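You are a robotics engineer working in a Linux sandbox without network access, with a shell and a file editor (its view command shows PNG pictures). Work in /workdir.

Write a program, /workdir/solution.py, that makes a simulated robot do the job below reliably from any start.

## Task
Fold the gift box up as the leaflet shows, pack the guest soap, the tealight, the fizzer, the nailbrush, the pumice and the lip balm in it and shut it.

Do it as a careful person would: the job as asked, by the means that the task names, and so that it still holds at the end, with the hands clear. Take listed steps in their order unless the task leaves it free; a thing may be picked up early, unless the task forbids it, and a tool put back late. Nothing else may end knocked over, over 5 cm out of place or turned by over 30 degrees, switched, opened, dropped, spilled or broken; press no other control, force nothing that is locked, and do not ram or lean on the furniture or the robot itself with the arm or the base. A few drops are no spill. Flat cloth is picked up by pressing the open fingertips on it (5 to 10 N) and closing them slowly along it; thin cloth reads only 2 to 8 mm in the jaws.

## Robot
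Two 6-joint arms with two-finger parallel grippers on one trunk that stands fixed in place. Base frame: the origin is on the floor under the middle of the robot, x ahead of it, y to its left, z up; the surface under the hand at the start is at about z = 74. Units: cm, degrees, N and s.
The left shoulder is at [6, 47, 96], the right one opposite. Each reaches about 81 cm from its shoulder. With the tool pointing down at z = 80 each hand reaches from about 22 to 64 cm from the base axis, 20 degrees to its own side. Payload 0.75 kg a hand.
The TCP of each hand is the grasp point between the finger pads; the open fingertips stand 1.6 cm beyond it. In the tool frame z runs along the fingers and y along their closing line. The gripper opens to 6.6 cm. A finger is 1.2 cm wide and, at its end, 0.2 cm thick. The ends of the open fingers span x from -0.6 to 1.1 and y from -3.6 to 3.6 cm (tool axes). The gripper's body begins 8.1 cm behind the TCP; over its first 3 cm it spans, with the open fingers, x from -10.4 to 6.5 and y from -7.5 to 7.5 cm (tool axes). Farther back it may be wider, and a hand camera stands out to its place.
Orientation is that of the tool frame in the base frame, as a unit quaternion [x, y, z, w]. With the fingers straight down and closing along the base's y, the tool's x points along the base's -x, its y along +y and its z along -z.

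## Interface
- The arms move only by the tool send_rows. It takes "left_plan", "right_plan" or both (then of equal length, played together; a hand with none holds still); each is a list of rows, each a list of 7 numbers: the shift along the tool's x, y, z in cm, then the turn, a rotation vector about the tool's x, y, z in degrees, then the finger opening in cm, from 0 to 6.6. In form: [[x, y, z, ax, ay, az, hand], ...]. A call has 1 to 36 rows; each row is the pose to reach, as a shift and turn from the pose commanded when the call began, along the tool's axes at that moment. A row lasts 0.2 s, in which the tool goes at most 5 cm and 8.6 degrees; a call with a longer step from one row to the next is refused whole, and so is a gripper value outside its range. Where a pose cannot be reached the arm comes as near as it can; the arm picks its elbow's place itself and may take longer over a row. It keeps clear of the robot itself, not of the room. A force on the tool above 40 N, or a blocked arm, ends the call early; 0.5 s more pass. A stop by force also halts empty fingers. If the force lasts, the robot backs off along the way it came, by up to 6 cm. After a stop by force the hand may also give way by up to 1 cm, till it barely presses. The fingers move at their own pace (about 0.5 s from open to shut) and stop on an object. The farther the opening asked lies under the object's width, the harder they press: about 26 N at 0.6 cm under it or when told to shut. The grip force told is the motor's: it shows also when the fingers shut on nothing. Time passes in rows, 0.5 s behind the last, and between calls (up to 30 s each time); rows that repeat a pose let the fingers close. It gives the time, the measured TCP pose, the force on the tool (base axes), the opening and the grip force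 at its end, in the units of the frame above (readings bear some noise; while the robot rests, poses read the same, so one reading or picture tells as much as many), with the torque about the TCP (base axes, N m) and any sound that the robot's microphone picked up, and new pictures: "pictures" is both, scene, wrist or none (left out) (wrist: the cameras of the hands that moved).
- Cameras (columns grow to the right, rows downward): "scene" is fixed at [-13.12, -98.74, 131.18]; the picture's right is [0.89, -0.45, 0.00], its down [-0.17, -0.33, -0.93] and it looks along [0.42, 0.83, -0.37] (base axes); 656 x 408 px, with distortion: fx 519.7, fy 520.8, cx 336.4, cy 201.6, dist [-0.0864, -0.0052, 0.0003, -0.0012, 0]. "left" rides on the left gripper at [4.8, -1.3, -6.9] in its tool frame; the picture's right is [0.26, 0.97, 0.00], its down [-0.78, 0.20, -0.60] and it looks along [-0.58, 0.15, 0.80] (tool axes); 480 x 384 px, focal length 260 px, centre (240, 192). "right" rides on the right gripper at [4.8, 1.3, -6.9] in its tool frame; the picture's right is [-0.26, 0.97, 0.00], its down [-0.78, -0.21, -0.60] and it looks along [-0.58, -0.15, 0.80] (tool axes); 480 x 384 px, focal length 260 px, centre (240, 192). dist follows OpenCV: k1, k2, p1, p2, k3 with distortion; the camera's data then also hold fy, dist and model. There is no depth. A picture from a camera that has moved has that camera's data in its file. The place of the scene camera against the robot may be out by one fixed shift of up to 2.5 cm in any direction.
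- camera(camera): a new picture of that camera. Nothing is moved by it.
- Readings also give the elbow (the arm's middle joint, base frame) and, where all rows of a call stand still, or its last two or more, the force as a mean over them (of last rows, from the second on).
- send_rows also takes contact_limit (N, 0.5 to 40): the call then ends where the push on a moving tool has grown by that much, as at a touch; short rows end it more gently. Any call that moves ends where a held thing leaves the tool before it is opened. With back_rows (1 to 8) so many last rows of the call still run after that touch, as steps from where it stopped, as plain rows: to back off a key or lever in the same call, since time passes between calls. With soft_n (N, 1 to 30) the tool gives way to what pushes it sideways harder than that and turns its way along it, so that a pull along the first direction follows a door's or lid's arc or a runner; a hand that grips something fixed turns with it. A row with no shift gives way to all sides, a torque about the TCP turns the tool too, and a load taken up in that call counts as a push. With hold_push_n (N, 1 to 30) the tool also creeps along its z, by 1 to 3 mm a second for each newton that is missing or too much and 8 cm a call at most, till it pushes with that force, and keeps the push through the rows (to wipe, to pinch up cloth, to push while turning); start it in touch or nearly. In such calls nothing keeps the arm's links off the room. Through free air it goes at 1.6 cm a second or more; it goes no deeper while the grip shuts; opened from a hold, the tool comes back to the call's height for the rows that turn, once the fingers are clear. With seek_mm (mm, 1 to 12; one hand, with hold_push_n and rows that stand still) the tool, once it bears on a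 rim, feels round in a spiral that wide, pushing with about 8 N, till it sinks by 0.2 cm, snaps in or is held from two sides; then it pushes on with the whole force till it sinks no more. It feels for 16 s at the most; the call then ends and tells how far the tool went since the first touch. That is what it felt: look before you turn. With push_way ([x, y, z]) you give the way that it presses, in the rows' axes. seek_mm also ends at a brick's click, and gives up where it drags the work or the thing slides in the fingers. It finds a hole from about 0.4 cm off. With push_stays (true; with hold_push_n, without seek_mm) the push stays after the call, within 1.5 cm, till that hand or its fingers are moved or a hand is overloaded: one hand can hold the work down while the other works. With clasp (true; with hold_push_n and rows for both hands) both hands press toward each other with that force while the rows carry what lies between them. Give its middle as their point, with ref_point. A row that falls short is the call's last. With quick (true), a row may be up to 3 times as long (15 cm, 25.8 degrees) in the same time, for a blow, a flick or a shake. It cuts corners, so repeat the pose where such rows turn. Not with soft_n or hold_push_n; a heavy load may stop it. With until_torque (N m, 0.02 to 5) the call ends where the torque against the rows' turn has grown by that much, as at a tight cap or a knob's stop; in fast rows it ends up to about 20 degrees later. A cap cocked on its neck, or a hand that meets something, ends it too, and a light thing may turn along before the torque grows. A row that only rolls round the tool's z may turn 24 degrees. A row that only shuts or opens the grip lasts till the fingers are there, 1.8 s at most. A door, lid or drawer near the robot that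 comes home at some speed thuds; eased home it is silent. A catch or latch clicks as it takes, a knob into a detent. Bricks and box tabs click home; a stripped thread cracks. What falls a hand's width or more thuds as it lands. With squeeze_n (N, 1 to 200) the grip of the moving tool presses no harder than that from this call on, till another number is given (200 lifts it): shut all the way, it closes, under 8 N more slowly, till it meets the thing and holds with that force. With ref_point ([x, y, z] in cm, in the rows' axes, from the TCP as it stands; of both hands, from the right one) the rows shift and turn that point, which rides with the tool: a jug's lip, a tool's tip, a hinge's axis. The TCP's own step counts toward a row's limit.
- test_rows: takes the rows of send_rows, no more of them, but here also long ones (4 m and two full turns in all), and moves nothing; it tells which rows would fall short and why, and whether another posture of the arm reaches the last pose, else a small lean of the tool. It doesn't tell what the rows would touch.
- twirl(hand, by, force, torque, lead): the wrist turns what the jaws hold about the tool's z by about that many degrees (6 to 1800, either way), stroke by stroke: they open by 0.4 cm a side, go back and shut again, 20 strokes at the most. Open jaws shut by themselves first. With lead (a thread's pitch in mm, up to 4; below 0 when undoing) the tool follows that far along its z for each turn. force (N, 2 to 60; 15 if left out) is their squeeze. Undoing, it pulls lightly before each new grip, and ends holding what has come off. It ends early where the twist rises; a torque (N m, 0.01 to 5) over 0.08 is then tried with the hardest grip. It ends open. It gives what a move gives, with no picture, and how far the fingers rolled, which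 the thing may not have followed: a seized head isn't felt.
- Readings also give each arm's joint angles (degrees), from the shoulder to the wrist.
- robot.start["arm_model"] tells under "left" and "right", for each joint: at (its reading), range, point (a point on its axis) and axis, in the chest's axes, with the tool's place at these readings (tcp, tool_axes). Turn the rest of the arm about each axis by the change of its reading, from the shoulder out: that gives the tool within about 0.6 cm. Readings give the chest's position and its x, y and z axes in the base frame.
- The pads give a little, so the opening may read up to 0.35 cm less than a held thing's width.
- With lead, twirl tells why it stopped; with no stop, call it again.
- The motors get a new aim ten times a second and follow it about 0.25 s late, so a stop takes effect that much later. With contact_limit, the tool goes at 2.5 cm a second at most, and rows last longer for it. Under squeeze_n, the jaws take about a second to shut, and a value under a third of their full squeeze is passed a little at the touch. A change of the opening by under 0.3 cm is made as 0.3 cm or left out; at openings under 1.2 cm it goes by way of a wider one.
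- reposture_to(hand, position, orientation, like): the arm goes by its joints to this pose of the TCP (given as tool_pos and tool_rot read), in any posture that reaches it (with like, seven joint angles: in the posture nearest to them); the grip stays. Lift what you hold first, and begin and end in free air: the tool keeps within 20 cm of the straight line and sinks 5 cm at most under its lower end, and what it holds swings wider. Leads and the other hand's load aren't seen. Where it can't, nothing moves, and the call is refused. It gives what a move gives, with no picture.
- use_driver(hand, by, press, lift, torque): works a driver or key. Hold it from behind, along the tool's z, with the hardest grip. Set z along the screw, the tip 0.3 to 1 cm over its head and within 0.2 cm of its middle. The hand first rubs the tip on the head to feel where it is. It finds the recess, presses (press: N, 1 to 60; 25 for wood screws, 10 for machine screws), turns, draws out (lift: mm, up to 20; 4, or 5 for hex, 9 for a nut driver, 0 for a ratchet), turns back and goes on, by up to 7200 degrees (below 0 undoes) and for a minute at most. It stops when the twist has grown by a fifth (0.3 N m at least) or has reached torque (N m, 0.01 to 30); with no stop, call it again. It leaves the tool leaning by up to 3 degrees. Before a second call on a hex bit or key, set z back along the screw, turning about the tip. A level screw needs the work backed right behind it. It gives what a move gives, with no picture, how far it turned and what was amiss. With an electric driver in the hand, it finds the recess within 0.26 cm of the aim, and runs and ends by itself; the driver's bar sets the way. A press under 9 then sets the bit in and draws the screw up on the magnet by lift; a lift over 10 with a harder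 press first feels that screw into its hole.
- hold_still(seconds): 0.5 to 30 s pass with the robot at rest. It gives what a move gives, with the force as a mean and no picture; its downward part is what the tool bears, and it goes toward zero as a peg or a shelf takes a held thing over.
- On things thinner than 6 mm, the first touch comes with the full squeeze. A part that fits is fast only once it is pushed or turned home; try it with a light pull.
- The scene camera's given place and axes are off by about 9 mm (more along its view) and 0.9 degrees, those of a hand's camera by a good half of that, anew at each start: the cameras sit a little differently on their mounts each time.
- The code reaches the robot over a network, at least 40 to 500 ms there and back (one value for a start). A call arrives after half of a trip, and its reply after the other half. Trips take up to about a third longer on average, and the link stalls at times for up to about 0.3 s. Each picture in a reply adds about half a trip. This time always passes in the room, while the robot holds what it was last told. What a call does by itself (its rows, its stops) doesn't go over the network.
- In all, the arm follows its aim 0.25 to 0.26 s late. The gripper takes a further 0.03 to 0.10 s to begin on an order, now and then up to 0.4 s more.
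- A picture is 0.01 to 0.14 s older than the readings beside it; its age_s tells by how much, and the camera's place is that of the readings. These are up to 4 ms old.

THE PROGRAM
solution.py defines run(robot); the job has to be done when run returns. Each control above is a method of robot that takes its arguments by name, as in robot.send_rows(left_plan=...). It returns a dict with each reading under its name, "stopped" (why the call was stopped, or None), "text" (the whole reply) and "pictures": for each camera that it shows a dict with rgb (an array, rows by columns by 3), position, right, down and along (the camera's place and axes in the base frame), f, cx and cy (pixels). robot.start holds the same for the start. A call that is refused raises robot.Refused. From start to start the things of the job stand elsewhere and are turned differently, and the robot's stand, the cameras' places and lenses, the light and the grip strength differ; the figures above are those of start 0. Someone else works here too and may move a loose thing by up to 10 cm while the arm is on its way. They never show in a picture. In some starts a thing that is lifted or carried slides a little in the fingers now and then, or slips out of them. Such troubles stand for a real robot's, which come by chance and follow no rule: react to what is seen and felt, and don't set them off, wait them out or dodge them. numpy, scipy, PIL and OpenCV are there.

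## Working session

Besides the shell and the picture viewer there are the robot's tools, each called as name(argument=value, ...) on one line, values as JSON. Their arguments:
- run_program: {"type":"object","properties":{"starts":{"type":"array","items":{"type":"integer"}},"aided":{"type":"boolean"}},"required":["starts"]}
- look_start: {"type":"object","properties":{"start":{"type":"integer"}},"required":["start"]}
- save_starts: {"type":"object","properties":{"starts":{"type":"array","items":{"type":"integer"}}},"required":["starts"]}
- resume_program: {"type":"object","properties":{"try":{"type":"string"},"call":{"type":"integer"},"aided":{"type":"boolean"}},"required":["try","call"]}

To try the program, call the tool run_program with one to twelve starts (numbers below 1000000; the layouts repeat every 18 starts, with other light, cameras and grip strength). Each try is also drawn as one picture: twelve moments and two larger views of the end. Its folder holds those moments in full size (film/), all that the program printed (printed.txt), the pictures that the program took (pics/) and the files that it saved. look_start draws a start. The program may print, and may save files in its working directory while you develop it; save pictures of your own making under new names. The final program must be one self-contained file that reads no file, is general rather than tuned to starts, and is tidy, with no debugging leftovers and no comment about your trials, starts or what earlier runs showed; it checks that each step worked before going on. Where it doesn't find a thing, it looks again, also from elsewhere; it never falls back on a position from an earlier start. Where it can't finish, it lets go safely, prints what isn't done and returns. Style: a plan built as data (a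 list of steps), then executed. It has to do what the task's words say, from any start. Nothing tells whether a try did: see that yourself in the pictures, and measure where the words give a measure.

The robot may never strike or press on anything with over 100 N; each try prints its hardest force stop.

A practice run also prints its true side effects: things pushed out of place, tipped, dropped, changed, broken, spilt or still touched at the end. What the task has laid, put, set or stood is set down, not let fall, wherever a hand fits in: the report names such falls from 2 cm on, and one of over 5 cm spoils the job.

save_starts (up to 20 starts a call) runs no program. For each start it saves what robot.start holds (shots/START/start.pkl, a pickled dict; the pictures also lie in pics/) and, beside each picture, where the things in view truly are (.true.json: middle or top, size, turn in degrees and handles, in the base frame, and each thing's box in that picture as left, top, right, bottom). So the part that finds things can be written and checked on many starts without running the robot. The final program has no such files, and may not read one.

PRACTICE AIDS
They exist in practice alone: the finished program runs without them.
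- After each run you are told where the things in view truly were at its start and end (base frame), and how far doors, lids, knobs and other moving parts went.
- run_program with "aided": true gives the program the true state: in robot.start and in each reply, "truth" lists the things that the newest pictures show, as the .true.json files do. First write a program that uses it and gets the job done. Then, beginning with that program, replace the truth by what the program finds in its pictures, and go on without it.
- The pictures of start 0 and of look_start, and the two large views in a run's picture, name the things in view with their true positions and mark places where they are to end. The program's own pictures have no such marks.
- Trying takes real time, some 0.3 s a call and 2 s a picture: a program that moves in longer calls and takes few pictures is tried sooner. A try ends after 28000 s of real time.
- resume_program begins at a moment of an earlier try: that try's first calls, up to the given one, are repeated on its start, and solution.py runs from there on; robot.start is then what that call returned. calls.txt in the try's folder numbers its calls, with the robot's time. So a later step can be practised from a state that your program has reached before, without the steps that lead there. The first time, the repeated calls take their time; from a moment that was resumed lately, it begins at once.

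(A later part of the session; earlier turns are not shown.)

```bash
cd /workdir && cat src/j_work.py
```

```text
# ---------------------------------------------------------------- moving among the things on the table

HOME = vec(25, -5, 90, 0, 80, 0)
UNCHARTED = vec(72, 0, 88), np.eye(3), vec(14, 40, 14)


class Bench:
    """Both hands at the box: what is known of the table, and the moves that all steps are made of."""

    def __init__(self, hands):
        self.hands = hands
        self.box = None
        self.doubts = dict.fromkeys(PANELS, 0.0)
        self.edge = 38.0
        self.leaflet = UNCHARTED
        self.wares = {}
        self.packed = {}
        self.holder = None
        self.depth = dict.fromkeys(hands.arms, 0.0)
        self.turned, self.tried = None, []

    def things(self, without=None):
        """What stands on the table beside the box, as blocks."""
        return [self.leaflet] + [WARES[name].block(place) for name, place in self.wares.items() if name != without]

    def blocks(self, spare=0.0):
        return [(middle, axes, half + spare) for middle, axes, half in self.box.blocks() + self.things()]

    # ------------------------------------------------------------ through free air

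    def leg(self, arm, begin, end, opening, blocks):
        """A free course between two postures, with the shoulder raised as far as it has to be, or None."""
        times = np.linspace(0, 1, 17)
        for lift in (0, 5, 12, 22, 32):
            course = begin + np.outer(times, end - begin) - np.outer(lift * np.sin(np.pi * times), (0, 1, 0, 0, 0, 0))
            tips, rots = map(np.array, zip(*map(arm.pose, course)))
            free = np.min([*room(tips, rots, opening, blocks), apart(tips, rots, opening, self.hands.other(arm))], 0)
            if np.all(free > np.minimum(1.5, np.minimum(free[0] + 4 * times, free[-1] + 4 - 4 * times)) - 0.05):
                return course

    def route(self, arm, q, opening, spare):
        """Rows that take an arm through free air to these readings, or None; the fingers move in the middle of the way."""
        blocks = self.blocks(spare)

        def ways_out(joints, gap):
            """Courses that lead from a posture into freer air."""
            yield [joints[None]]
            tip, rot = arm.pose(joints)
            for way in (6 * UP, -7 * rot[:, 2], 6 * UP - 8 * rot[:, 2], 14 * UP, 16 * UP - 12 * rot[:, 2],
                        vec(6, 0, 12), vec(8, -8 * arm.sign, 8), vec(-5, -8 * arm.sign, 14)):
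                there, margin = arm.reach(tip + way, rot)
                first = self.leg(arm, joints, there, gap, blocks) if margin > 0 else None
                if first is not None:
                    yield [first]
                    second = self.leg(arm, there, np.append(HOME[:5], there[5]), gap, blocks)
                    if second is not None:
                        yield [first, second]

        ends = [], []
        for options in zip_longest(ways_out(arm.aim, arm.opening), ways_out(q, opening)):
            for side, option in enumerate(options):
                if option is None:
                    continue
                ends[side].append(option)
                for out, back in product(*([option] if k == side else ends[k] for k in (0, 1))):
                    middle = self.leg(arm, out[-1][-1], back[-1][-1], max(opening, arm.opening), blocks)
                    if middle is not None:
                        parts = ([(course, arm.opening) for course in out] + [(middle, opening)]
                                 + [(course[::-1], opening) for course in back[::-1]])
                        return [row for course, gap in parts if len(course) > 1
                                for row in self.hands.follow(arm, course, gap)]

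    def play(self, plans, rest=0, **options):
        if not self.hands.play(plans, rest, **options):
            raise Failed(self.hands.reply["stopped"] or "a hand fell short of its path")

    def travel(self, arm, q, opening, spare=0.0, picture=False):
        """Take an arm to these readings; the other one makes way unless it holds the box."""
        if self.holder and self.holder[0] is arm:
            self.let_go()
        self.hands.anchor(arm)
        rows, other = self.route(arm, q, opening, spare), self.hands.other(arm)
        if rows is None and not self.holder:
            self.hands.anchor(other)
            self.play({other: self.route(other, np.append(HOME[:5], other.aim[5]), other.opening, spare)})
            rows = self.route(arm, q, opening, spare)
        if rows is None:
            raise Failed("the %s hand finds no free way" % arm.name)
        self.play({arm: rows}, 2 * picture, pictures="wrist" if picture else None)

    def park(self, arm):
        if np.abs(arm.aim - HOME)[:5].max() > 1:
            self.travel(arm, np.append(HOME[:5], arm.aim[5]), arm.opening)

    def withdraw(self, arm):
        """Open the fingers on what they hold and lift the hand out, the way that has the most room."""
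        opening = max(arm.opening, min(arm.gap + 1, WIDE_OPEN) if arm.gap > 0.12 else 0)
        tip, rot = arm.pose()
        options = [(sum(min(room(tip + share * way, rot, opening, self.blocks())) for share in (0.3, 0.6, 1)), k, way)
                   for k, way in enumerate((6 * UP, -6 * rot[:, 2], 4 * UP - 3 * rot[:, 2], *(4 * UP + 3 * np.cross(UP, w)
                                            for w in (rot[:, 0], -rot[:, 0], rot[:, 1], -rot[:, 1]))))
                   if arm.reach(tip + way, rot)[1] > 0]
        arm.steady = False
        if options and min(room(tip, rot, opening, self.blocks())) < 3:
            self.hands.move(arm, [(tip, rot, opening)] * 3 + [(tip + max(options)[2], rot)], 5, squeeze_n=200)

    def recover(self):
        """Bring both hands into free air, the holding one last."""
        arms = sorted(self.hands.arms, key=lambda arm: arm.steady)
        self.holder, self.depth = None, dict.fromkeys(arms, 0.0)
        for move, arm in product((self.withdraw, self.park), arms):
            with suppress(Failed, self.hands.robot.Refused):
                move(arm)

    # ------------------------------------------------------------ keeping the box in sight

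    def expect(self, angles, doubt):
        self.box = self.box.bent(angles)
        self.doubts |= dict.fromkeys(angles, doubt)

    def glance(self, arm, search=False):
        """Follow the box in the picture that an arm's camera has now. Says whether it fits."""
        view = self.hands.view(arm)
        box, doubts, share = track(view, self.box, self.doubts, 0.7)
        if share < 0.5 and search:
            place = match_box(view.card_map(), self.box, view.camera[0], 13, 45)
            box, doubts, share = track(view, self.box.at(place), self.doubts, 1.2)
        if share >= 0.5:
            self.box, self.doubts = box, {name: doubt and max(doubt, 2.0) for name, doubt in doubts.items()}
        return share >= 0.5

    def look(self, *panels, busy=None):
        """Look at the box, from elsewhere if need be, till it is made out and the angles of some panels are known."""
        arms = [arm for arm in self.hands.arms if arm is not busy and not arm.steady]
        used = []
        for _ in range(4):
            targets = np.concatenate([self.box.corners(name) for name in ("base", *panels)])
            options = []
            for arm in arms:
                q, eyes, seen = vantages(arm, self.hands.other(arm), targets, self.blocks(), (25, 32, 39))
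                worth = seen.mean(1) - 0.002 * np.abs(q - arm.aim).max(1)
                for name in panels:
                    sight = self.box.on(name, PANELS[name].length) - eyes
                    worth += 15 * np.abs(sight @ self.box.frame(name)[1][:, 0]) / np.sum(sight ** 2, 1) / len(panels)
                for eye in used:
                    worth -= np.exp(-np.linalg.norm(eyes - eye, axis=1) / 10)
                options += [(worth.max(), arm, q[worth.argmax()], eyes[worth.argmax()])] if len(q) else []
            if not options:
                break
            _, arm, q, eye = max(options, key=lambda option: option[0])
            used.append(eye)
            self.travel(arm, q, WIDE_OPEN, picture=True)
            if self.glance(arm, search=True) and all(self.doubts[name] < 5 for name in panels):
                return
        raise Failed("the box is not made out")

    def arrive(self, arm, stroke, turn_of_hand):
        """Take a hand to the start of a stroke, and make sure that the box still lies where it did."""
        planned = self.box.place
        self.enter(arm, stroke, turn_of_hand, picture=True)
        if not self.glance(arm):
            self.look()
            self.check_place(planned)
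            if not self.holder:
                self.park(self.hands.other(arm))
            self.enter(arm, stroke, turn_of_hand)
        self.check_place(planned)

    def check_place(self, planned):
        if np.linalg.norm(wrap(self.box.place - planned) / (1.5, 1.5, 8)) > 1:
            raise Failed("the box has moved")

    def scout(self, arm, targets, count, ranges):
        """Views from which an arm's camera covers some points of the table."""
        q, _, seen = vantages(arm, self.hands.other(arm), targets, self.blocks(), ranges)
        wanted = np.ones(len(targets))
        for _ in range(min(count, len(q))):
            k = (seen @ wanted / len(targets) - 0.0006 * np.abs(q - arm.aim).max(1)).argmax()
            self.travel(arm, q[k], WIDE_OPEN, picture=True)
            wanted[seen[k]] *= 0.2
            seen[np.abs(q - q[k]).max(1) < 25] = False
            yield self.hands.view(arm)

    # ------------------------------------------------------------ in touch

    def aim(self, arm, stroke, turn_of_hand, touch):
        tip, rot = stroke.pose(touch, turn_of_hand)
        return *arm.pressing(tip + self.depth[arm] * UP, rot, touch.force), touch.opening

    def run(self, arm, stroke, turn_of_hand, touches, speed=5.0, rest=1, **options):
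        """Play touches of a stroke, while the holding hand leans against their level push."""
        plans = {arm: []}
        for touch in touches:
            rows = self.hands.line(arm, [self.aim(arm, stroke, turn_of_hand, touch)], speed, (plans[arm] or [None])[-1])
            plans[arm] += rows
            if self.holder and self.holder[0] is not arm:
                other, hold, held = self.holder
                press = hold.touches[-1]
                press = press._replace(force=press.force - touch.force * (0.6, 0.6, 0))
                begin = plans[other][-1][0] if plans.setdefault(other, []) else other.aim
                end = other.reach(*self.aim(other, hold, held, press)[:2])[0]
                plans[other] += [(begin + (end - begin) * (k + 1) / len(rows), other.opening) for k in range(len(rows))]
        self.play({mover: rows for mover, rows in plans.items()
                   if mover is arm or max(np.abs(q - mover.aim).max() for q, _ in rows) > 0.15}, rest, **options)

    def miss(self, arm, stroke, touch):
        """How far the fingertip is from where a touch wants it."""
        tip, rot = arm.pose()
        return tip - self.depth[arm] * UP - stroke.pose(touch, touch.pitch.T @ rot)[0]

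    def keep_up(self, arm, stroke, touch, extra):
        """How far the fingertip lags behind a touch, and the force to add to the next one, given that added to this."""
        way = unit(touch.force)
        lag = -self.miss(arm, stroke, touch) @ way
        give = (arm.pose(arm.joints + arm.give(arm.joints) @ way)[0] - arm.pose()[0]) @ way
        return lag, np.clip(extra + 0.6 * lag / give, -0.7 * np.linalg.norm(touch.force), 14)

    def drive(self, arm, stroke, turn_of_hand, touches):
        """Play touches one by one and adapt the push so that the fingertip keeps up."""
        extra = 0.0
        for k, touch in enumerate(touches + touches[-1:] * 3):
            self.run(arm, stroke, turn_of_hand, [touch.harder(extra)], 6.0, 0)
            lag, extra = self.keep_up(arm, stroke, touch, extra)
            if k >= len(touches) - 1 and lag < 0.25:
                break

    def drive_both(self, workers, pairs):
        """Play pairs of touches with both arms, each with its stroke and turn, and adapt the second one's push."""
        extra = 0.0
        for first, second in pairs:
            ends = {arm: arm.reach(*self.aim(arm, stroke, turn_of_hand, touch)[:2])[0]
                    for (arm, stroke, turn_of_hand), touch in zip(workers, (first, second.harder(extra)))}
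            self.play({arm: [(arm.aim + (q - arm.aim) * share, 0) for share in (0.33, 0.67, 1)]
                       for arm, q in ends.items()}, 1)
            extra = self.keep_up(*workers[1][:2], second, extra)[1]

    def enter(self, arm, stroke, turn_of_hand, **options):
        first = stroke.touches[0]
        self.travel(arm, arm.reach(*stroke.pose(first, turn_of_hand))[0], first.opening, **options)

    def let_go(self):
        """The holding hand leaves the box."""
        if self.holder:
            arm, hold, turn_of_hand = self.holder
            self.park(self.hands.other(arm))
            arm.steady, self.holder = False, None
            self.run(arm, hold, turn_of_hand, [hold.touches[-2], hold.touches[-3], hold.touches[1]], 8, 0)
        self.depth = dict.fromkeys(self.hands.arms, 0.0)

    # ------------------------------------------------------------ bringing the box to where the hands can work

    def can_go(self, place):
        """Whether the box stays on the table and off the other things, at a place and on its way there."""
        rim = (edge_points(self.box, np.arange(0, len(EDGE_POINTS), 4))[0] - self.box.point(0, 0))
        step = vec(*(place - self.box.place)[:2], wrap(place[2] - self.box.place[2]))
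        gaps = [distance(rim @ rot_z(share * step[2]).T + self.box.point(0, 0) + share * step * (1, 1, 0),
                         self.things()).min() for share in np.linspace(0, 1, 7)]
        return place[0] > self.edge + 6.5 and min(gaps) >= min(gaps[0], 1.0)

    def ferry(self, place):
        """The best worth, arm, stroke and turn of the hand with which the box is taken to a place."""
        sides = [side for side in ("right side", "left side") if self.box.angles[side] > 75]
        options = [(0.0, None, None, None)]
        for arm, stroke in product(self.hands.arms, [carrying(self.box, side, place) for side in sides]
                                   or [sliding(self.box, place)]):
            turns, worth = rank(arm, stroke, self.things())
            options += [(worth[0], arm, stroke, turns[0])] if len(turns) else []
        return max(options, key=lambda option: option[0])

    def station(self, worth_at, liked):
        """A place that the box can be taken to, near a liked one, that is worth more than the present one, or None.
        The liked one is given for a lid toward the robot's right."""
        here, flat = self.box.place, max(self.box.angles["right side"], self.box.angles["left side"]) <= 75
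        places = np.array(list(product(np.arange(34, 52, 1.5), np.arange(-15, 16, 2.5), np.arange(140, 221, 10.0))))
        costs = np.linalg.norm((places - liked) / (2, 5, 12), axis=1)
        if cos(here[2]) > 0:
            places = places * (1, -1, -1) + (0, 0, 180)
        if flat:
            costs[np.abs(wrap(places[:, 2] - here[2])) > np.abs(wrap(places[:, 2] - here[2])).min()] = np.inf
            places[:, 2] = here[2]
        costs += 0.3 * np.linalg.norm(wrap(places - here) / (2, 5, 12), axis=1)
        costs[np.linalg.norm(wrap(places - here) / (1, 1, 5), axis=1) < 1] = np.inf
        best, tried = (worth_at(self.box) + 0.03, None), 0
        while best[0] < 0.33 and tried < 40 and np.isfinite(costs.min()):
            place = places[costs.argmin()]
            costs[costs.argmin()] = np.inf
            if self.can_go(place):
                tried += 1
                worth = worth_at(self.box.at(place))
                if worth > best[0] and self.ferry(place)[0] > 0.1:
                    best = worth, place
                costs += (0.8 if worth < 0.1 else 0.2) * np.exp(-np.sum((wrap(places - place) / (2, 5, 12)) ** 2, 1))
        return best[1]

    def shift(self, place):
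        _, arm, stroke, turn_of_hand = self.ferry(place)
        self.park(self.hands.other(arm))
        self.arrive(arm, stroke, turn_of_hand)
        touches = stroke.touches[1:]
        self.run(arm, stroke, turn_of_hand, touches[:1], 8, 1)
        self.run(arm, stroke, turn_of_hand, touches[1:2], 8, 0)
        self.run(arm, stroke, turn_of_hand, touches[2:3], 3, 3)
        begin = arm.pose()[0]
        try:
            self.run(arm, stroke, turn_of_hand, touches[3:-2], 4, 2)
        finally:
            done = np.linalg.norm(arm.pose()[0] - begin) / (np.linalg.norm(touches[-3].point - touches[2].point) + 1e-6)
            self.box = self.box.at(place if done > 0.8 else self.box.place + done * wrap(place - self.box.place))
        self.run(arm, stroke, turn_of_hand, touches[-2:-1], 3, 2)
        self.run(arm, stroke, turn_of_hand, touches[-1:], 8, 0)
        self.look()

    def settle(self, worth_at, liked):
        """Leave the box where it is if the place is worth enough, else take it to a better one."""
        self.let_go()
        for enough in (0.25, 0.15, 0.1):
            place = None if worth_at(self.box) >= enough else self.station(worth_at, liked)
            if place is None:
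                return
            self.shift(place)

    def prepare(self, make, liked):
        """Bring the box to where the stroke and a hold that make gives can be done, put the hold on and bring the
        working hand to its start. Gives that arm and its turn, which is unlike those that failed at this step."""
        @cache
        def shared(box):
            work, holds = make(box)
            if work is None:
                return 0, None
            fresh = np.ones(len(work.turns), bool)
            for failed in self.tried:
                fresh &= np.einsum("nij,ij->n", work.turns, rot_z(box.place[2]) @ failed) < 1 + 2 * cos(12)
            work = work._replace(turns=work.turns[fresh])
            holds = [hold for hold in holds if hold.touches[-1].point[0] > self.edge + 1]
            return *cast(self.hands.arms, work, holds, self.things()), work

        self.settle(lambda box: shared(box)[0], liked)
        if shared(self.box)[1] is None:
            self.tried = []
            raise Failed("no way is found for the hands")
        _, arm, turn_of_hand, held, hold, work = shared(self.box)
        other = self.hands.other(arm)
        self.turned = rot_z(-self.box.place[2]) @ turn_of_hand
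        self.park(arm)
        self.arrive(other, hold, held)
        shift = self.box.point(0, 0) - hold.touches[0].box.point(0, 0)
        hold = hold._replace(touches=[touch._replace(point=touch.point + shift) for touch in hold.touches])
        self.run(other, hold, held, hold.touches[1:2] * 2 + hold.touches[-3:-2], 10)
        self.run(other, hold, held, hold.touches[-2:], 3)
        self.holder, other.steady = (other, hold, held), True
        self.arrive(arm, work, turn_of_hand)
        return arm, turn_of_hand
```

```bash
cd /workdir && cat src/i_folds.py src/h_stroke.py
```

```text
# ---------------------------------------------------------------- the strokes that fold the box

def torque(panel, angle, rest=0.0):
    """What a crease resists with at an angle, in N cm; up to where it was bent before, it is a spring."""
    rest = max(rest, 0.0)
    before = 13 + rest / 0.6
    return (PANELS[panel].half * np.interp(max(angle, before), (13, 90, 160), (3.2, 3.5, 5.6))
            * np.clip((angle - rest) / (before - rest), 0.05, 1))


def bearing(box, point, rise, force, states):
    """The touches of a hold: open fingers above a point shut and press on it, clear of the box in some states."""
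    return [Touch(point + rise * UP, box, opening=WIDE_OPEN), Touch(point + rise * UP, box),
            *(Touch(point + 0.7 * UP, state) for state in (*states, box)),
            Touch(point, box, -5 * UP), Touch(point, box, -force * UP)]


def holding(box, x, y, force, states=()):
    """Shut fingers that press the card to the table."""
    return Stroke(bearing(box, box.point(x, y, CARD), 8, force, states), pointers((20, 30, 38)))


def sliding(box, place):
    """Shut fingers press on the middle of the flat blank and draw it over the table."""
    end = box.at(place)
    begin, stop = box.point(0, 5, CARD), end.point(0, 5, CARD)
    pull = 2.5 * unit(stop - begin) - 7 * UP
    return Stroke([*bearing(box, begin, 8, 7, ())[:3], Touch(begin, box, -7 * UP),
                   Touch(begin, box, pull), Touch(stop, end, pull), Touch(stop, end, -7 * UP),
                   Touch(stop + 0.7 * UP, end), Touch(stop + 7 * UP, end)], pointers((20, 30, 38)))


def carrying(box, side, place):
    """The fingers take a standing side and lead the box over the table."""
    def at(share, opening, out=2.4):
        spin = share * wrap(place[2] - box.place[2])
        state = box.at((*(box.place + share * (place - box.place))[:2], box.place[2] + spin))
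        return Touch(state.on(side, 2.4) + (out - 2.4) * UP, state, opening=opening, pitch=rot_z(spin))

    touches = [at(0, WIDE_OPEN, 9), at(0, 3, 8), at(0, 3), *(at(share, 0.01) for share in np.linspace(0, 1, 5)), at(1, 3), at(1, 3, 8)]
    return Stroke(touches, ramps(box.way(1, 0), (0,), spins=range(-40, 41, 5)), NONE, (side,))


def prying(box, panel, along, hinge, push, overhang):
    """A finger slides up to a flat panel's edge, sinks its pad below it, pushes on it, lifts it and lets it down.
    Where the edge hangs over that of the table, the finger sinks without being pressed."""
    length, away = PANELS[panel].length, 1.3
    out = box.bent({hinge: 0, panel: 0}).frame(panel)[1][:, 0]
    edge = box.on(panel, length, along, -CARD / 2) * (1, 1, 0) + TABLE * UP
    lever = (edge - box.frame(hinge)[0]) @ out
    down, sink = (5, 5) if overhang else (2, 20)
    touches = [Touch(edge + away * out + 6 * UP, box), Touch(edge + away * out + UP, box),
               Touch(edge + away * out, box, -6 * UP), Touch(edge + 0.6 * out, box, -(down + 1) * UP - 4 * out),
               *(Touch(edge, box, -force * UP - push * out) for force in (down, sink, down))]
    for a in (4, 8, 12, 17, 24, 32):
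        state = box.bent({hinge: box.angles[hinge] + a})
        point = edge + state.on(panel, length, along) - box.on(panel, length, along)
        touches.append(Touch(point, state, (torque(hinge, a) / lever + 4 - down - push * sin(a)) * UP - push * out,
                             pitch=turn(min(1.5 * a, 15) * np.cross(UP, out))))
    touches += [touches[-1]._replace(force=NONE), Touch(point + (away + 1.2) * out, box),
                Touch(edge + (away + 0.2) * out + 2 * UP, box)]
    touches = [touch._replace(opening=WIDE_OPEN) for touch in touches]
    return Stroke(touches, ramps(-out, (5,)), -out, (panel,))


def bending(box, panel, along, angle):
    """A finger gets under a panel's raised edge, carries it up and over, and goes back."""
    length, begin = PANELS[panel].length, box.angles[panel]
    out = box.bent({panel: 0}).frame(panel)[1][:, 0]

    def at(a, share=1.0):
        state = box.bent({panel: a})
        normal = state.frame(panel)[1][:, 2]
        if a < 90:
            point = state.on(panel, length, along, -CARD / 2)
            return Touch(point - UP * min(1.5, point[2] - TABLE - 0.1), state, share * torque(panel, a, begin) / length * normal)
        return Touch(state.on(panel, length - 1.5, along, -CARD / 2), state,
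                     share * torque(panel, a, begin) / (length - 1.2) * normal, normal)

    under = at(min(begin, 89), 0).point
    start = [Touch(under + 1.5 * out + 6 * UP, box), Touch(under + 1.5 * out, box), Touch(under, box, -5 * out)]
    over = [at(a) for a in (30, 45, 60, 75) if a > begin + 5] + [at(a) for a in np.linspace(90, angle, 5)]
    back = [at(angle - 25, 0.5), at(angle - 50, 0.2), at(angle - 80, 0), at(angle - 100, 0)]
    back.append(back[-1]._replace(point=back[-1].point + 5 * UP))
    touches = [touch._replace(opening=WIDE_OPEN) for touch in start + over + back]
    return Stroke(touches, ramps(-out, (8, 14, 20, 28), (0, -12, 12)), -out, (panel,))


def sweeping(box, ear, angle):
    """Shut fingers push an ear round its upright crease, low and far out so that its side stays, and go back."""
    side, radius = PANELS[ear].parent, PANELS[ear].length - 1.3

    def at(a, away=0.0, push=1.0):
        state = box.bent({ear: a})
        crease, axes = state.frame(ear)
        point = crease + radius * axes[:, 0] - (CARD / 2 + away) * axes[:, 2]
        return Touch(point - 0.9 * UP, state, push * torque(ear, a, begin) / radius * axes[:, 2], axes[:, 2], span=1.8)

    begin = box.angles[ear]
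    first, last = at(begin, 1.5, 0), at(angle - 85, 0.8, 0)
    touches = [at(a) for a in np.linspace(begin + 5, angle, 8)] + [at(angle - 25, 0, 0.5), at(angle - 50, 0, 0), last]
    touches = [first._replace(point=first.point + 6 * UP), first, *touches]
    done = box.bent({ear: 90, side: 90})
    inward, end = done.frame(side)[1][:, 2], np.sign(PANELS[ear].crease[1]) * 6.3
    for along, off, force in ((1.7 * end, 2, 0), (end, 2, 0), (end, CARD / 2, 4), (end, 2, 0)):
        touches.append(Touch(done.on(side, 3.2, along, -off), done, force * inward, inward, span=1.8))
    touches.append(touches[-1]._replace(point=touches[-1].point + 5 * UP))
    return Stroke(touches, pointers((30, 38, 45), -box.bent({ear: 0}).frame(ear)[1][:, 0], 15), UP, (ear, side))


def rolling(box):
    """One finger raises the front wall and turns the inner wall over; with the other it pinches the two together."""
    out = box.way(0, -1)
    under, rest = box.point(0, -17.3, 0.3), box.angles["wall top"] + box.angles["inner wall"]

    def tilted(angle):
        return turn(angle * np.cross(UP, out))

    touches = [Touch(under + 1.5 * out + 6 * UP, box, pitch=tilted(40)), Touch(under + 1.5 * out, box, pitch=tilted(40)),
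               Touch(under, box, -2 * out, pitch=tilted(40))]
    for wall, opening in ((25, 0), (40, 1.5), (55, 3.0), (72, 4.5)):
        now = box.bent(rolled(wall, 13))
        touches.append(Touch(now.on("inner wall", 4.63, 0, -CARD / 2) - 1.6 * UP, now,
                             3.3 * now.frame("inner wall")[1][:, 2], -UP, opening, tilted(40)))
    for fold, tilt in ((30, 40), (50, 40), (70, 35), (90, 25), (110, 10), (128, 0), (143, 0)):
        now = box.bent(rolled(90, fold))
        lever = np.interp(fold, (30, 110, 143), (3.3, 3.4, 4.4))
        normal, point = now.frame("inner wall")[1][:, 2], now.on("inner wall", lever, 0, -CARD / 2)
        force = 24 / lever * normal * torque("inner wall", fold, rest) / torque("inner wall", fold)
        opening = ((box.point(0, -7.55) - point) @ out) / cos(tilt) + np.interp(fold, (30, 50, 110), (2, 1.2, 0))
        if fold > 90:
            force = force * UP - 5 * out
        touches.append(Touch(point, now, force, normal, opening, tilted(tilt)))
    for opening, press in ((3.3, 7), (2.5, 2), (1.8, 0), (1.2, 0)):
        touches.append(Touch(box.point(0, opening - 7.55, CARD), now, -press * UP - 4 * out, opening=opening))
    return Stroke(touches, ramps(out, (0,), spins=range(-30, 31, 5)), out, ("front wall", "wall top", "inner wall"))


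def locking(box):
    """The fingers shut on the doubled front wall, take it higher up, push its tabs home and press on its top."""
    def at(z, opening, force=0.0):
        return Touch(box.point(0, opening / 2 - 7.15, z), box, -force * UP, opening=opening)

    top = box.point(0, -6.85, 5.1)
    return [at(0.4, 0.01), at(0.4, 1.6), at(2.2, 1.6), at(2.2, 0.01), at(2, 0.01, 8), at(2, 0.01, 14), at(2, 0.01, 20),
            at(1.6, 0.01), at(1.6, 2.4), at(7.5, 2.4), Touch(top + 2 * UP, box), Touch(top, box, -8 * UP),
            Touch(top, box, -16 * UP), Touch(top + 5 * UP, box)]


def on_lid(box, wall, lid, reach, force, away=0.0, drag=0.0):
    """Shut fingers that press on the lid's outer face and drag it toward the front."""
    state = box.bent({"back wall": wall, "lid": lid})
    normal = state.frame("lid")[1][:, 2]
    return Touch(state.on("lid", reach, 0, -CARD / 2 - away), state, force * normal + box.way(0, -drag), normal)


def on_flap(box, lid, flap, force, away=0.0):
    """Shut fingers on the flap's outer face."""
    state = box.bent({"back wall": 90, "lid": lid, "flap": flap})
    normal = state.frame("flap")[1][:, 2]
    point = state.on("flap", 2.7, 0, -CARD / 2 - away)
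    return Touch(np.maximum(point, (-np.inf, -np.inf, TABLE + 5.6)), state, force * normal, normal)


def under_lid(box, wall, lid, force, away=0.0):
    """Shut fingers with the lid's end on their back."""
    state = box.bent({"back wall": wall, "lid": lid})
    point = state.on("lid", PANELS["lid"].length, 0, -CARD / 2) + box.way(0, away - 1, -2.3)
    return Touch(np.maximum(point, (-np.inf, -np.inf, TABLE + 0.1)), state, force * state.frame("lid")[1][:, 2])


def hoisting(box, wing):
    """The fingers take a wing and swing the lid up by it, so that the back wall's crease bends and not the lid's."""
    facing = box.way(1, 0)

    def at(wall, opening, out=2.2, force=0.0):
        state = box.bent({"back wall": wall, "lid": box.angles["lid"] + force})
        axes = state.frame("lid")[1]
        return Touch(state.on(wing, out, 1.2) - facing * opening / 2, state, force * (axes[:, 2] + axes[:, 0]), -UP, opening,
                     turn(0.5 * wall * facing))

    begin = box.angles["back wall"]
    touches = [at(begin, 3, 8), at(begin, 3), at(begin, 0.01)]
    touches += [at(wall, 0.01, force=2.5) for wall in np.linspace(begin + 8, 62, 6)]
    touches += [at(48, 0.01), at(32, 0.01), at(32, 3), at(32, 3, 8)]
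    return Stroke(touches, ramps(facing, (0,), spins=range(-35, 36, 5)), facing, (wing,))


def uprighting(box):
    """The way up from where the lid rests: under its end and down its face, till the back wall stands."""
    wall, lid = box.angles["back wall"], box.angles["lid"]
    first = under_lid(box, wall, lid, 0, 3.5) if wall + lid < 60 else on_lid(box, wall, lid, 11.5, 0, 2)
    touches = [first._replace(point=first.point + box.way(0, 2, 8)), first]
    touches += [under_lid(box, slope - lid - 4, lid + 4, 1.5) for slope in (40, 54) if slope > wall + lid + 4]
    touches += [on_lid(box, slope - lid - 6, lid + 6, reach, force)
                for slope, reach, force in ((68, 11.5, 2), (78, 9, 2.5), (86, 7, 3)) if slope > wall + lid + 6]
    return touches + [on_lid(box, 90, lid + 10, 5, 4), on_lid(box, 90, max(lid + 14, 25), 4.5, 6)]


def raising(box):
    """Shut fingers raise the lid till the back wall stands, and let it sink back."""
    touches = uprighting(box)
    touches += [on_lid(box, 75, 8, 7, 1), on_lid(box, 62, 6, 11.5, 0), under_lid(box, 42, 5, 0, 3)]
    touches.append(touches[-1]._replace(point=touches[-1].point + box.way(0, 2, 8)))
    return Stroke(touches, pointers((46, 52, 58), box.way(0, -1), 30), UP, ("lid", "flap"))


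def steadying(box, x, force, states):
    """Shut fingers that press on the front wall's top from outside."""
    return Stroke(bearing(box, box.point(x, -7.25, 5.0), 5, force, states), pointers((38, 45, 52), box.way(0, 1), 45))


def lowering(box):
    """Shut fingers push the lid from behind till the back wall stands and the lid is half way down."""
    wall, lid = box.angles["back wall"], box.angles["lid"]
    if lid < 25:
        return uprighting(box) + [on_lid(box, 90, angle, reach, force)
                                  for angle, reach, force in ((40, 4.5, 7), (50, 5.5, 6), (60, 6, 5))]
    first = on_lid(box, wall, lid, 5.5, 0, 2)
    return [first._replace(point=first.point + box.way(0, 2, 6)), first] + [
        on_lid(box, wall + share * (90 - wall), lid + share * max(60 - lid, 6), 5.5, 3, drag=5 * share)
        for share in np.linspace(0, 1, 5)]


def tucking(box, fold):
    """Touches on the lid and on its flap: the flap is folded back so far, and both go down till it is inside."""
    begin, rest = box.angles["lid"], min(box.angles["flap"], 75)
    states = [(begin, flap) for flap in np.linspace(rest, fold, 5)[1:]] + [(lid, fold) for lid in (66, 70, 73, 76, 79)]
    pairs = []
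    for lid, flap in states:
        push = torque("flap", flap, rest) / 3.5
        pairs.append((on_lid(box, 90, max(lid, begin), 6, np.interp(lid, (60, 79), (7, 12)), drag=0.6 * push),
                      on_flap(box, max(lid, begin), flap, push)))
    return pairs


def pressing_shut(box):
    return [on_lid(box, 90, 85, 6, 12), on_lid(box, 90, 92, 6, 20), on_lid(box, 90, 92, 6, 0, 6)]


def shutting(box):
    touches = lowering(box) + [touch for touch, _ in tucking(box, 115)[-3:]] + pressing_shut(box)
    return Stroke(touches, pointers((46, 52, 58), box.way(0, -1), 30), UP, ("lid", "flap", "back wall"))


def handling(box, point, turns, opening):
    """The fingers come down on both sides of a point of a floor."""
    return Stroke([Touch(point + rise * UP, box, opening=opening) for rise in (8.5, 3, 0.35)], turns, NONE, (), 0.5, 14)


# ---------------------------------------------------------------- strokes: fingertip paths with forces

NONE = np.zeros(3)


class Touch(NamedTuple):
    """A fingertip's place on a path, the box as it is then, the force, the way into what is touched, the opening,
    the hand's turn from that of the stroke, and how far up the finger the card may bear."""
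    point: np.ndarray
    box: Box
    force: np.ndarray = NONE
    into: np.ndarray = -UP
    opening: float = 0.0
    pitch: np.ndarray = np.eye(3)
    span: float = 0.0

    def harder(self, extra):
        return self._replace(force=self.force + extra * unit(self.force))


class Stroke(NamedTuple):
    """A path, the turns of the hand that may do it, the way its working finger faces (none if both work alike),
    the panels it works on, by how much the fingers may be short of room, and the range that each joint wants spare."""
    touches: list
    turns: np.ndarray
    facing: np.ndarray = UP
    panels: tuple = ()
    slack: float = 1e-3
    spare: float = 28.0

    def pose(self, touch, turns):
        """The fingertips' pose at a touch, for one turn of the hand or many."""
        side = -np.sign(turns[..., 1] @ self.facing)[..., None]
        rots = touch.pitch @ turns
        x, y, z = np.moveaxis(touch.into @ rots, -1, 0)
        thick = np.maximum(y * side[..., 0], 0) if touch.opening > 0 else np.abs(y)
        flank = np.maximum(0.21 * x, -0.35 * x) + 0.41 * thick - z
        bulge = 0.47 * np.abs(x) + 0.26 * thick + touch.span * np.maximum(flank, 0)
        return touch.point - side * rots[..., 1] * touch.opening / 2 - touch.into * bulge[..., None], rots


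def ramps(facing, tilts, yaws=(0,), spins=range(-50, 51, 5)):
    """Turns of the hand in which the inner face of a finger looks a level way, tilted up like a ramp."""
    down = [np.array([[0, s, 0], [s, 0, 0], [0, 0, -1]]) for s in (1, -1)]
    return np.array([rot_z(heading(facing) + yaw) @ rot_y(-tilt) @ rot_x(spin) @ hand
                     for tilt in tilts for yaw in yaws for spin in spins for hand in down])


def pointers(leans, toward=(1, 0), spread=180):
    """Turns of the hand in which the fingers lean toward a level way, give or take a spread."""
    return np.array([leaning(heading(toward) + azimuth, lean, roll) for lean in leans
                     for azimuth in np.arange(-spread, spread + 1, 15) for roll in range(-180, 180, 20)])


def swept(stroke, turn_of_hand, arm=None):
    """The balls of a hand along a stroke; with an arm, where it is told to be as it presses."""
    balls = []
    for touch in stroke.touches:
        pose, shape = stroke.pose(touch, turn_of_hand), hand_balls(touch.opening)
        pose = arm.pressing(*pose, touch.force) if arm and touch.force.any() else pose
        balls.append(np.column_stack([placed(shape, *pose), shape[:, 3]]))
    return np.concatenate(balls)


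def rank(arm, stroke, things):
    """The turns of the hand in which an arm can do a stroke, best first, with how good each is (0 to 1)."""
    turns, worth = stroke.turns, np.ones(len(stroke.turns))
    for touch in stroke.touches:
        worth = np.minimum(worth, arm.reach(*stroke.pose(touch, turns))[1] / (0.9 * stroke.spare) - 0.11)
    for touch in stroke.touches:
        turns, worth = turns[worth > 0], worth[worth > 0]
        fine, rough = room(*stroke.pose(touch, turns), touch.opening, touch.box.blocks() + things,
                           touch.box.blocks(stroke.panels) + things)
        worth = np.minimum(worth, np.minimum((fine / stroke.slack + 1) / 2, rough / 2))
    turns, worth = turns[worth > 0], worth[worth > 0]
    order = np.argsort(-worth, kind="stable")
    return turns[order], worth[order]


def cast(arms, work, holds, things):
    """Share a stroke and one of some holds, the earlier the better, out between the arms.
    Gives the worth, the working arm, both hands' turns and the hold."""
    best = 0, None, None, None, None
    for arm, other in (arms, arms[::-1]):
        turns, worth = rank(arm, work, things)
        paths = {}
        for place, hold in enumerate(holds):
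            liking = 0.8 ** place
            if not len(turns) or liking * worth[0] <= best[0]:
                break
            held, held_worth = rank(other, hold, things)
            shape = hand_balls(hold.touches[-1].opening)
            balls = placed(shape, *hold.pose(hold.touches[-1], held))
            for k in np.unique(np.geomspace(1, len(turns), 16).astype(int) - 1):
                if not len(held) or liking * worth[k] <= best[0]:
                    break
                if k not in paths:
                    paths[k] = np.concatenate([swept(work, turns[k]), swept(work, turns[k], arm) - (0, 0, 0, 1.5)])
                gaps = (cdist(balls.reshape(-1, 3), paths[k][:, :3]) - paths[k][:, 3]).min(1).reshape(len(held), -1)
                both = liking * np.minimum(np.minimum(held_worth, worth[k]), (gaps - shape[:, 3]).min(1) / 3)
                if both.max() > best[0]:
                    best = both.max(), arm, turns[k], held[both.argmax()], hold
    return best
```

```bash
cd /workdir && cat src/a_geom.py src/b_arm.py src/c_hands.py src/l_plan.py
```

```text
from contextlib import suppress
from functools import cache, cached_property
from itertools import product, zip_longest
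from typing import Callable, NamedTuple

import numpy as np
import cv2
from scipy.ndimage import map_coordinates, median_filter
from scipy.spatial.distance import cdist
from scipy.spatial.transform import Rotation

TABLE = 74.0
UP = np.array([0.0, 0.0, 1.0])


class Failed(Exception):
    """A step could not be done."""


# ---------------------------------------------------------------- geometry

def vec(*parts):
    return np.array(parts, float)


def unit(v):
    v = np.asarray(v, float)
    return v / np.linalg.norm(v)


def cos(angle):
    return np.cos(np.radians(angle))


def sin(angle):
    return np.sin(np.radians(angle))


def heading(v):
    return float(np.degrees(np.arctan2(v[1], v[0])))


def wrap(angle):
    return (angle + 180.0) % 360.0 - 180.0


def rot_x(a):
    c, s = cos(a), sin(a)
    return np.array([[1, 0, 0], [0, c, -s], [0, s, c]])


def rot_y(a):
    c, s = cos(a), sin(a)
    return np.array([[c, 0, s], [0, 1, 0], [-s, 0, c]])


def rot_z(a):
    c, s = cos(a), sin(a)
    return np.array([[c, -s, 0], [s, c, 0], [0, 0, 1]])


def turn(v):
    """The matrix of a rotation vector in degrees."""
    x, y, z = v
    angle = (x * x + y * y + z * z) ** 0.5
    if angle < 1e-9:
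        return np.eye(3)
    k = np.array([[0, -z, y], [z, 0, -x], [-y, x, 0]]) / angle
    return np.eye(3) + sin(angle) * k + (1 - cos(angle)) * (k @ k)


def turn_vector(rot):
    return Rotation.from_matrix(rot).as_rotvec(degrees=True)


def tool_axes(along, back):
    """The tool's axes from the way its fingers point and the side that its camera is on."""
    z = unit(along)
    x = unit(back - z * (back @ z))
    return np.column_stack([x, np.cross(z, x), z])


def leaning(azimuth, lean, roll):
    """Fingers that point down but for a lean toward an azimuth; at no roll the camera is under them."""
    return rot_z(azimuth) @ rot_y(180 - lean) @ rot_z(roll)


def solve(residuals, guess, mean, spread, noise, reach, rounds=3):
    """Gauss-Newton with a prior, in which residuals beyond reach count less. Gives values and covariance."""
    x = np.array(guess, float)
    for _ in range(rounds):
        r = residuals(x)
        jac = np.column_stack([(residuals(x + step) - r) / 1e-3 for step in np.diag(spread * 1e-3)])
        weight = 1 / (1 + (r / reach) ** 2) / noise ** 2
        normal = jac.T @ (jac * weight[:, None]) + np.eye(len(x))
        x = x - spread * np.linalg.solve(normal, jac.T @ (weight * r) + (x - mean) / spread)
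    return x, np.linalg.inv(normal) * np.outer(spread, spread)


# ---------------------------------------------------------------- the arms

UPPER_ARM = vec(6, 0, 30)
FOREARM = 30.0
WRIST_TO_TCP = 20.0
TIP = vec(0.4, 0, 1.6)
WIDE_OPEN = 6.6
JOINT_RANGE = np.array([[-170, 170], [-100, 68], [19, 172], [-168, 168], [10, 120], [-168, 168]])
JOINT_FRICTION = vec(0.27, 0.74, 0.48, 0.25, 0.13, 0.35)
JOINT_SAG = vec(0, 1.6, 0.53, 0.48, 0.3, 0)
JOINT_GIVE = vec(0.85, 0.25, 0.15, 0.5, 0.25, 1.0)
# Joint offsets, shift and tilt of the shoulder, shift and turn of the camera on its mount.
CALIBRATION_SPREAD = vec(1.5, 1.5, 1.5, 4, 3, 4, 0.8, 0.8, 0.8, 0.5, 0.5, 0.5, 0.5, 0.6, 0.4, 0.4, 0.4)


class Arm:
    """An arm's kinematics, its calibration and what it was last told. Poses are those of the fingertips."""

    def __init__(self, name, reply):
        self.name = name
        self.sign = 1 if name == "right" else -1
        self.shoulder = vec(6, -47 * self.sign, 96)
        self.calibration = np.zeros(len(CALIBRATION_SPREAD))
        self.opening = WIDE_OPEN
        self.steady = False
        self.read(reply)
        self.take_up()

    def read(self, reply):
        self.joints = np.array(reply[self.name + "_joint angles"], float)[[0, 1, 3, 4, 5, 6]]
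        self.gap = float(reply[self.name + "_opening"])
        self.force = np.array(reply[self.name + "_wrist_force"], float)

    def take_up(self):
        """Go on from the readings, where the command is not known."""
        self.aim = self.joints.copy()
        self.drag = np.zeros(6)
        self.command = self.nominal(self.joints - self.sag(self.joints))[:2]
        self.known = False

    def nominal(self, q):
        """TCP, tool axes, elbow and wrist of the ideal arm."""
        upper = rot_z(self.sign * q[0]) @ rot_y(q[1])
        elbow = self.shoulder + upper @ UPPER_ARM
        fore = upper @ rot_y(q[2])
        wrist = elbow + FOREARM * fore[:, 2]
        rot = fore @ rot_z(self.sign * q[3]) @ rot_y(q[4]) @ rot_z(self.sign * q[5])
        return wrist + WRIST_TO_TCP * rot[:, 2], rot, elbow, wrist

    def pose(self, q=None, calibration=None):
        """Where the fingertips truly are at these readings."""
        c = self.calibration if calibration is None else calibration
        tcp, rot, _, _ = self.nominal((self.joints if q is None else q) + c[:6])
        tilt = turn((c[9], c[10], 0))
        return self.shoulder + c[6:9] + tilt @ (tcp + rot @ TIP - self.shoulder), tilt @ rot

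    @property
    def goal(self):
        return self.pose(self.aim)

    def mount(self, calibration=None):
        """The camera's place and axes, from the fingertips."""
        c = self.calibration if calibration is None else calibration
        s = self.sign
        axes = np.array([[-0.2565 * s, -0.775, -0.5775], [0.9665, -0.2058 * s, -0.1531 * s], [0, -0.5975, 0.8019]])
        return vec(4.8, 1.3 * s, -6.9) - TIP + c[11:14], turn(c[14:17]) @ axes

    def camera(self, q, calibration=None):
        tip, rot = self.pose(q, calibration)
        place, axes = self.mount(calibration)
        return tip + rot @ place, rot @ axes

    def reach(self, tips, rots):
        """The readings at which the fingertips have these poses, and how far inside its range each lies."""
        c = self.calibration
        tilt = turn((c[9], c[10], 0))
        rots = tilt.T @ np.asarray(rots)
        wrist = (np.asarray(tips) - self.shoulder - c[6:9]) @ tilt - rots @ (TIP + WRIST_TO_TCP * UP)
        upper = np.linalg.norm(UPPER_ARM)
        crank = np.arctan2(UPPER_ARM[0], UPPER_ARM[2])
        stretch = (np.sum(wrist ** 2, -1) - upper ** 2 - FOREARM ** 2) / (2 * upper * FOREARM)
        bend = np.arccos(np.clip(stretch, -1, 1))
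        azimuth = np.arctan2(wrist[..., 1], wrist[..., 0])
        rise = (np.arctan2(np.hypot(wrist[..., 0], wrist[..., 1]), wrist[..., 2])
                - np.arctan2(FOREARM * np.sin(bend), upper + FOREARM * np.cos(bend)))
        ca, sa, cp, sp = np.cos(azimuth), np.sin(azimuth), np.cos(rise + bend), np.sin(rise + bend)
        fore = np.stack([np.stack([ca * cp, sa * cp, -sp], -1), np.stack([-sa, ca, 0 * ca], -1),
                         np.stack([ca * sp, sa * sp, cp], -1)], -2)
        m = fore @ rots
        q = np.degrees(np.stack([self.sign * azimuth, rise - crank, bend + crank,
                                 self.sign * np.arctan2(m[..., 1, 2], m[..., 0, 2]),
                                 np.arccos(np.clip(m[..., 2, 2], -1, 1)),
                                 self.sign * np.arctan2(m[..., 2, 1], -m[..., 2, 0])], -1)) - c[:6]
        margin = np.minimum(q - JOINT_RANGE[:, 0], JOINT_RANGE[:, 1] - q).min(-1)
        return q, margin - 100 * np.maximum(stretch - 1, 0)

    def sag(self, q):
        """How far the weight of the arm turns each joint past its command."""
        _, rot, elbow, wrist = self.nominal(q)
        base = rot_z(self.sign * q[0])
        fore = base @ rot_y(q[1] + q[2])
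        hand = 9 * rot[:, 2]

        def moment(axis, lever):
            return lever[0] * axis[1] - lever[1] * axis[0]

        beyond_elbow = 1.3 * (wrist - elbow) + 0.9 * hand
        return JOINT_SAG * vec(0, moment(base[:, 1], 2.1 * (elbow - self.shoulder) + beyond_elbow) / 100,
                               moment(base[:, 1], beyond_elbow) / 50,
                               self.sign * moment(fore[:, 2], hand) / 9,
                               moment((fore @ rot_z(self.sign * q[3]))[:, 1], hand) / 9, 0)

    def pressing(self, tip, rot, force):
        """The pose to aim at so that the soft arm bears on what it touches here with this force."""
        q = self.reach(tip, rot)[0]
        return self.pose(q + self.give(q) @ force)

    def give(self, q):
        """How far each joint yields to a newton along each axis at the fingertips."""
        levers = np.array([self.pose(q + step)[0] for step in 0.01 * np.eye(6)]) - self.pose(q)[0]
        return JOINT_GIVE[:, None] * levers / np.radians(0.01) / 100

    def order(self, q):
        """Aim at these readings: the command makes up for sag and for friction the way each joint turns."""
        if not self.steady:
            self.drag = np.clip(self.drag + (q - self.aim) / (0.3 * JOINT_FRICTION), -1, 1)
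        self.aim = q
        self.command = self.nominal(q - self.sag(q) + JOINT_FRICTION * self.drag)[:2]
        return self.command


HAND_CORNERS = np.array([(x, y, z) for x, y in ((-10.8, 2.5), (-10.8, -2.5), (6.1, 2.5), (6.1, -2.5), (-2, 7.5), (2, 7.5),
                                                (-2, -7.5), (2, -7.5)) for z in (-9.7, -13)] + [(0, 3.5, 0), (0, -3.5, 0)])


def between(a, b, count):
    """Poses from just after a up to b, along a straight line."""
    spin = turn_vector(a[1].T @ b[1])
    return [(a[0] + (b[0] - a[0]) * t, a[1] @ turn(spin * t)) for t in np.arange(1, count + 1) / count]


class Hands:
    """Plays paths of both arms as rows and keeps the last reply."""

    def __init__(self, robot):
        self.robot = robot
        self.reply = robot.start
        self.clicks = 0
        self.left, self.right = self.arms = [Arm(name, robot.start) for name in ("left", "right")]

    def other(self, arm):
        return self.left if arm is self.right else self.right

    def take(self, reply):
        self.reply = reply
        self.clicks += reply["text"].count("click")
        for arm in self.arms:
            arm.read(reply)

    def anchor(self, arm):
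        """Make the arm's command known by giving it outright; the hand has to be in free air."""
        if arm.known:
            return
        tcp, rot = arm.order(arm.aim)
        like = np.insert(arm.aim, 2, 0)
        self.take(self.robot.reposture_to(hand=arm.name, position=tcp.tolist(), like=like.tolist(),
                                          orientation=Rotation.from_matrix(rot).as_quat().tolist()))
        arm.known = True

    def line(self, arm, poses, speed, start=None):
        """Rows (readings, opening) through poses (tip, axes[, opening]) at a speed in cm a second."""
        rows = []
        last, opening = (arm.goal, arm.opening) if start is None else (arm.pose(start[0]), start[1])
        for pose in poses:
            count = int(np.ceil(max(np.linalg.norm(pose[0] - last[0]) / min(0.2 * speed, 2.5),
                                    np.linalg.norm(turn_vector(last[1].T @ pose[1])) / 5, 1) - 1e-6))
            steps = between(last, pose, count)
            q, margin = arm.reach([s[0] for s in steps], [s[1] for s in steps])
            if margin.min() < -4:
                raise Failed("the %s arm can't reach %s" % (arm.name, np.round(pose[0], 1)))
            openings = np.linspace(opening, pose[2] if len(pose) > 2 else opening, count + 1)[1:]
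            rows += zip(q, openings)
            last, opening = pose, openings[-1]
        return rows

    def swing(self, arm, q, opening, start=None, above=TABLE + 7):
        """Rows that take the joints evenly to these readings, with the shoulder raised to stay above a height."""
        begin = arm.aim if start is None else start[0]

        def lowest(joints):
            tip, rot = arm.pose(joints)
            return tip[2] + (HAND_CORNERS @ rot[2]).min()

        def course(t, lift):
            return begin + (q - begin) * t - vec(0, lift * np.sin(np.pi * t), 0, 0, 0, 0)

        times = np.linspace(0, 1, 9)
        above = min(above, lowest(begin), lowest(q)) - 0.1
        lift = next((k for k in range(0, 30, 2) if all(lowest(course(t, k)) > above for t in times)), 30)
        poses = [arm.nominal(course(t, lift))[:2] for t in times]
        pace = max(max(np.linalg.norm(b[0] - a[0]) / 4.5, np.linalg.norm(turn_vector(a[1].T @ b[1])) / 13)
                   for a, b in zip(poses, poses[1:]))
        count = int(np.ceil(max(8 * pace, np.abs(q - begin).max() / 14, 1)))
        return [(course(t, lift), opening) for t in np.arange(1, count + 1) / count]

    def follow(self, arm, course, opening):
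        """Rows along a course of joint readings, as few as the pace allows."""
        poses = [arm.nominal(q)[:2] for q in course]
        pace = max(max(np.linalg.norm(b[0] - a[0]) / 4.5, np.linalg.norm(turn_vector(a[1].T @ b[1])) / 13)
                   for a, b in zip(poses, poses[1:]))
        count = int(np.ceil(max((len(course) - 1) * pace, np.abs(course[-1] - course[0]).max() / 14, 1)))
        times, known = np.arange(1, count + 1) / count, np.linspace(0, 1, len(course))
        return [(np.array([np.interp(t, known, joint) for joint in np.transpose(course)]), opening) for t in times]

    def play(self, plans, rest=0, **options):
        """Play the rows of one or both arms together; rest adds still rows. Says whether all were played."""
        plans = {arm: rows for arm, rows in plans.items() if rows}
        if not plans:
            return True
        length = max(map(len, plans.values())) + rest
        plans = {arm: rows + rows[-1:] * (length - len(rows)) for arm, rows in plans.items()}
        pictures = options.pop("pictures", None)
        for first in range(0, length, 36):
            call = dict(options)
            if pictures and first + 36 >= length:
                call["pictures"] = pictures
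            for arm, rows in plans.items():
                last = tcp, rot = arm.command
                call[arm.name + "_plan"] = plan = []
                for q, opening in rows[first:first + 36]:
                    now = arm.order(q)
                    if (np.linalg.norm(now[0] - last[0]) > 4.9
                            or np.linalg.norm(turn_vector(last[1].T @ now[1])) > 8.4):
                        call["quick"] = True
                    plan.append([*map(float, rot.T @ (now[0] - tcp)), *map(float, turn_vector(rot.T @ now[1])),
                                 float(np.clip(opening, 0, WIDE_OPEN))])
                    last, arm.opening = now, opening
            self.take(self.robot.send_rows(**call))
            if self.reply["stopped"] or "out of reach" in self.reply["text"]:
                for arm in self.arms if self.reply["stopped"] else plans:
                    arm.take_up()
                return False
        return True

    def move(self, arm, poses, speed=8.0, **options):
        return self.play({arm: self.line(arm, poses, speed)}, **options)

    def view(self, arm):
        """What the arm's camera sees now."""
        picture = self.reply.get("pictures", {}).get(arm.name)
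        if picture is None:
            picture = self.robot.camera(camera=arm.name)["pictures"][arm.name]
        return View(picture, arm)



# ---------------------------------------------------------------- the plan

class Step(NamedTuple):
    what: str
    action: Callable
    arguments: tuple = ()


MIDDLE = 40, 0, 180
SLOTS = {"guest soap": (-4.6, 3.0, 90), "tealight": (5.5, -2.4, 0), "fizzer": (1.1, -2.4, 0),
         "nailbrush": (0.0, 3.0, 90), "pumice": (4.7, 3.0, 90), "lip balm": (-4.3, -3.0, 0)}


def make_plan(box):
    """The steps of the job. Each fold names the place of the box at which the arms reach it best."""
    near, far = ("right", "left") if cos(box.place[2]) < 0 else ("left", "right")
    side_holds, wing_holds, flap_holds = ((3, 0), (6, 0)), ((3, 17), (3, 14), (0, 13)), ((0, 15), (0, 13.5))
    return [
        Step("fold up the near side", fold_up, (near + " side", 0, side_holds, 163, 85, (42, 0, 180))),
        Step("fold up the far side", fold_up, (far + " side", 0, side_holds, 163, 85, (37, 0, 180))),
        *(Step("turn in the %s front ear" % side, turn_in, (side + " front ear", MIDDLE)) for side in (far, near)),
        Step("roll the front wall over and lock it", lock_front, (MIDDLE,)),
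        *(Step("turn in the %s back ear" % side, turn_in, (side + " back ear", MIDDLE)) for side in (far, near)),
        Step("fold the far wing of the lid", fold_up, (far + " wing", -0.8, wing_holds, 168, 89, (40, 8, 170))),
        Step("fold the flap of the lid", fold_up, ("flap", 0, flap_holds, 118, 58, (40, 8, 175))),
        Step("fold the near wing of the lid", fold_up, (near + " wing", -0.8, wing_holds, 168, 89, (40, 10, 188))),
        Step("raise the back wall", raise_back, (near + " wing", MIDDLE)),
        *(Step("pack the " + name, pack, (name, slot)) for name, slot in SLOTS.items()),
        Step("shut the lid", shut_lid, (MIDDLE,))]


def attempt(bench, step, tries=4):
    """Do a step; after a trouble get the hands clear, look again and go on from what is seen."""
    bench.tried = []
    for count in range(tries):
        bench.turned = None
        try:
            if count and bench.box:
                bench.look(*(name for name, doubt in bench.doubts.items() if doubt > 5))
            step.action(bench, *step.arguments)
            return True
        except (Failed, bench.hands.robot.Refused) as trouble:
            print("Trying to %s: %s." % (step.what, trouble))
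            bench.tried += [] if bench.turned is None else [bench.turned]
            bench.recover()
    return False


def finish(bench):
    bench.let_go()
    for arm in bench.hands.arms:
        bench.park(arm)


def run(robot):
    bench = Bench(Hands(robot))
    if not attempt(bench, Step("find the box and the things", chart_table)):
        print("Nothing is done: the box was not found.")
        return
    plan = make_plan(bench.box)
    while plan and attempt(bench, plan[0]):
        plan.pop(0)
    attempt(bench, Step("take the hands clear", finish), 1)
    print("Not done: %s." % "; ".join(step.what for step in plan) if plan else "The box is folded, packed and shut.")
```

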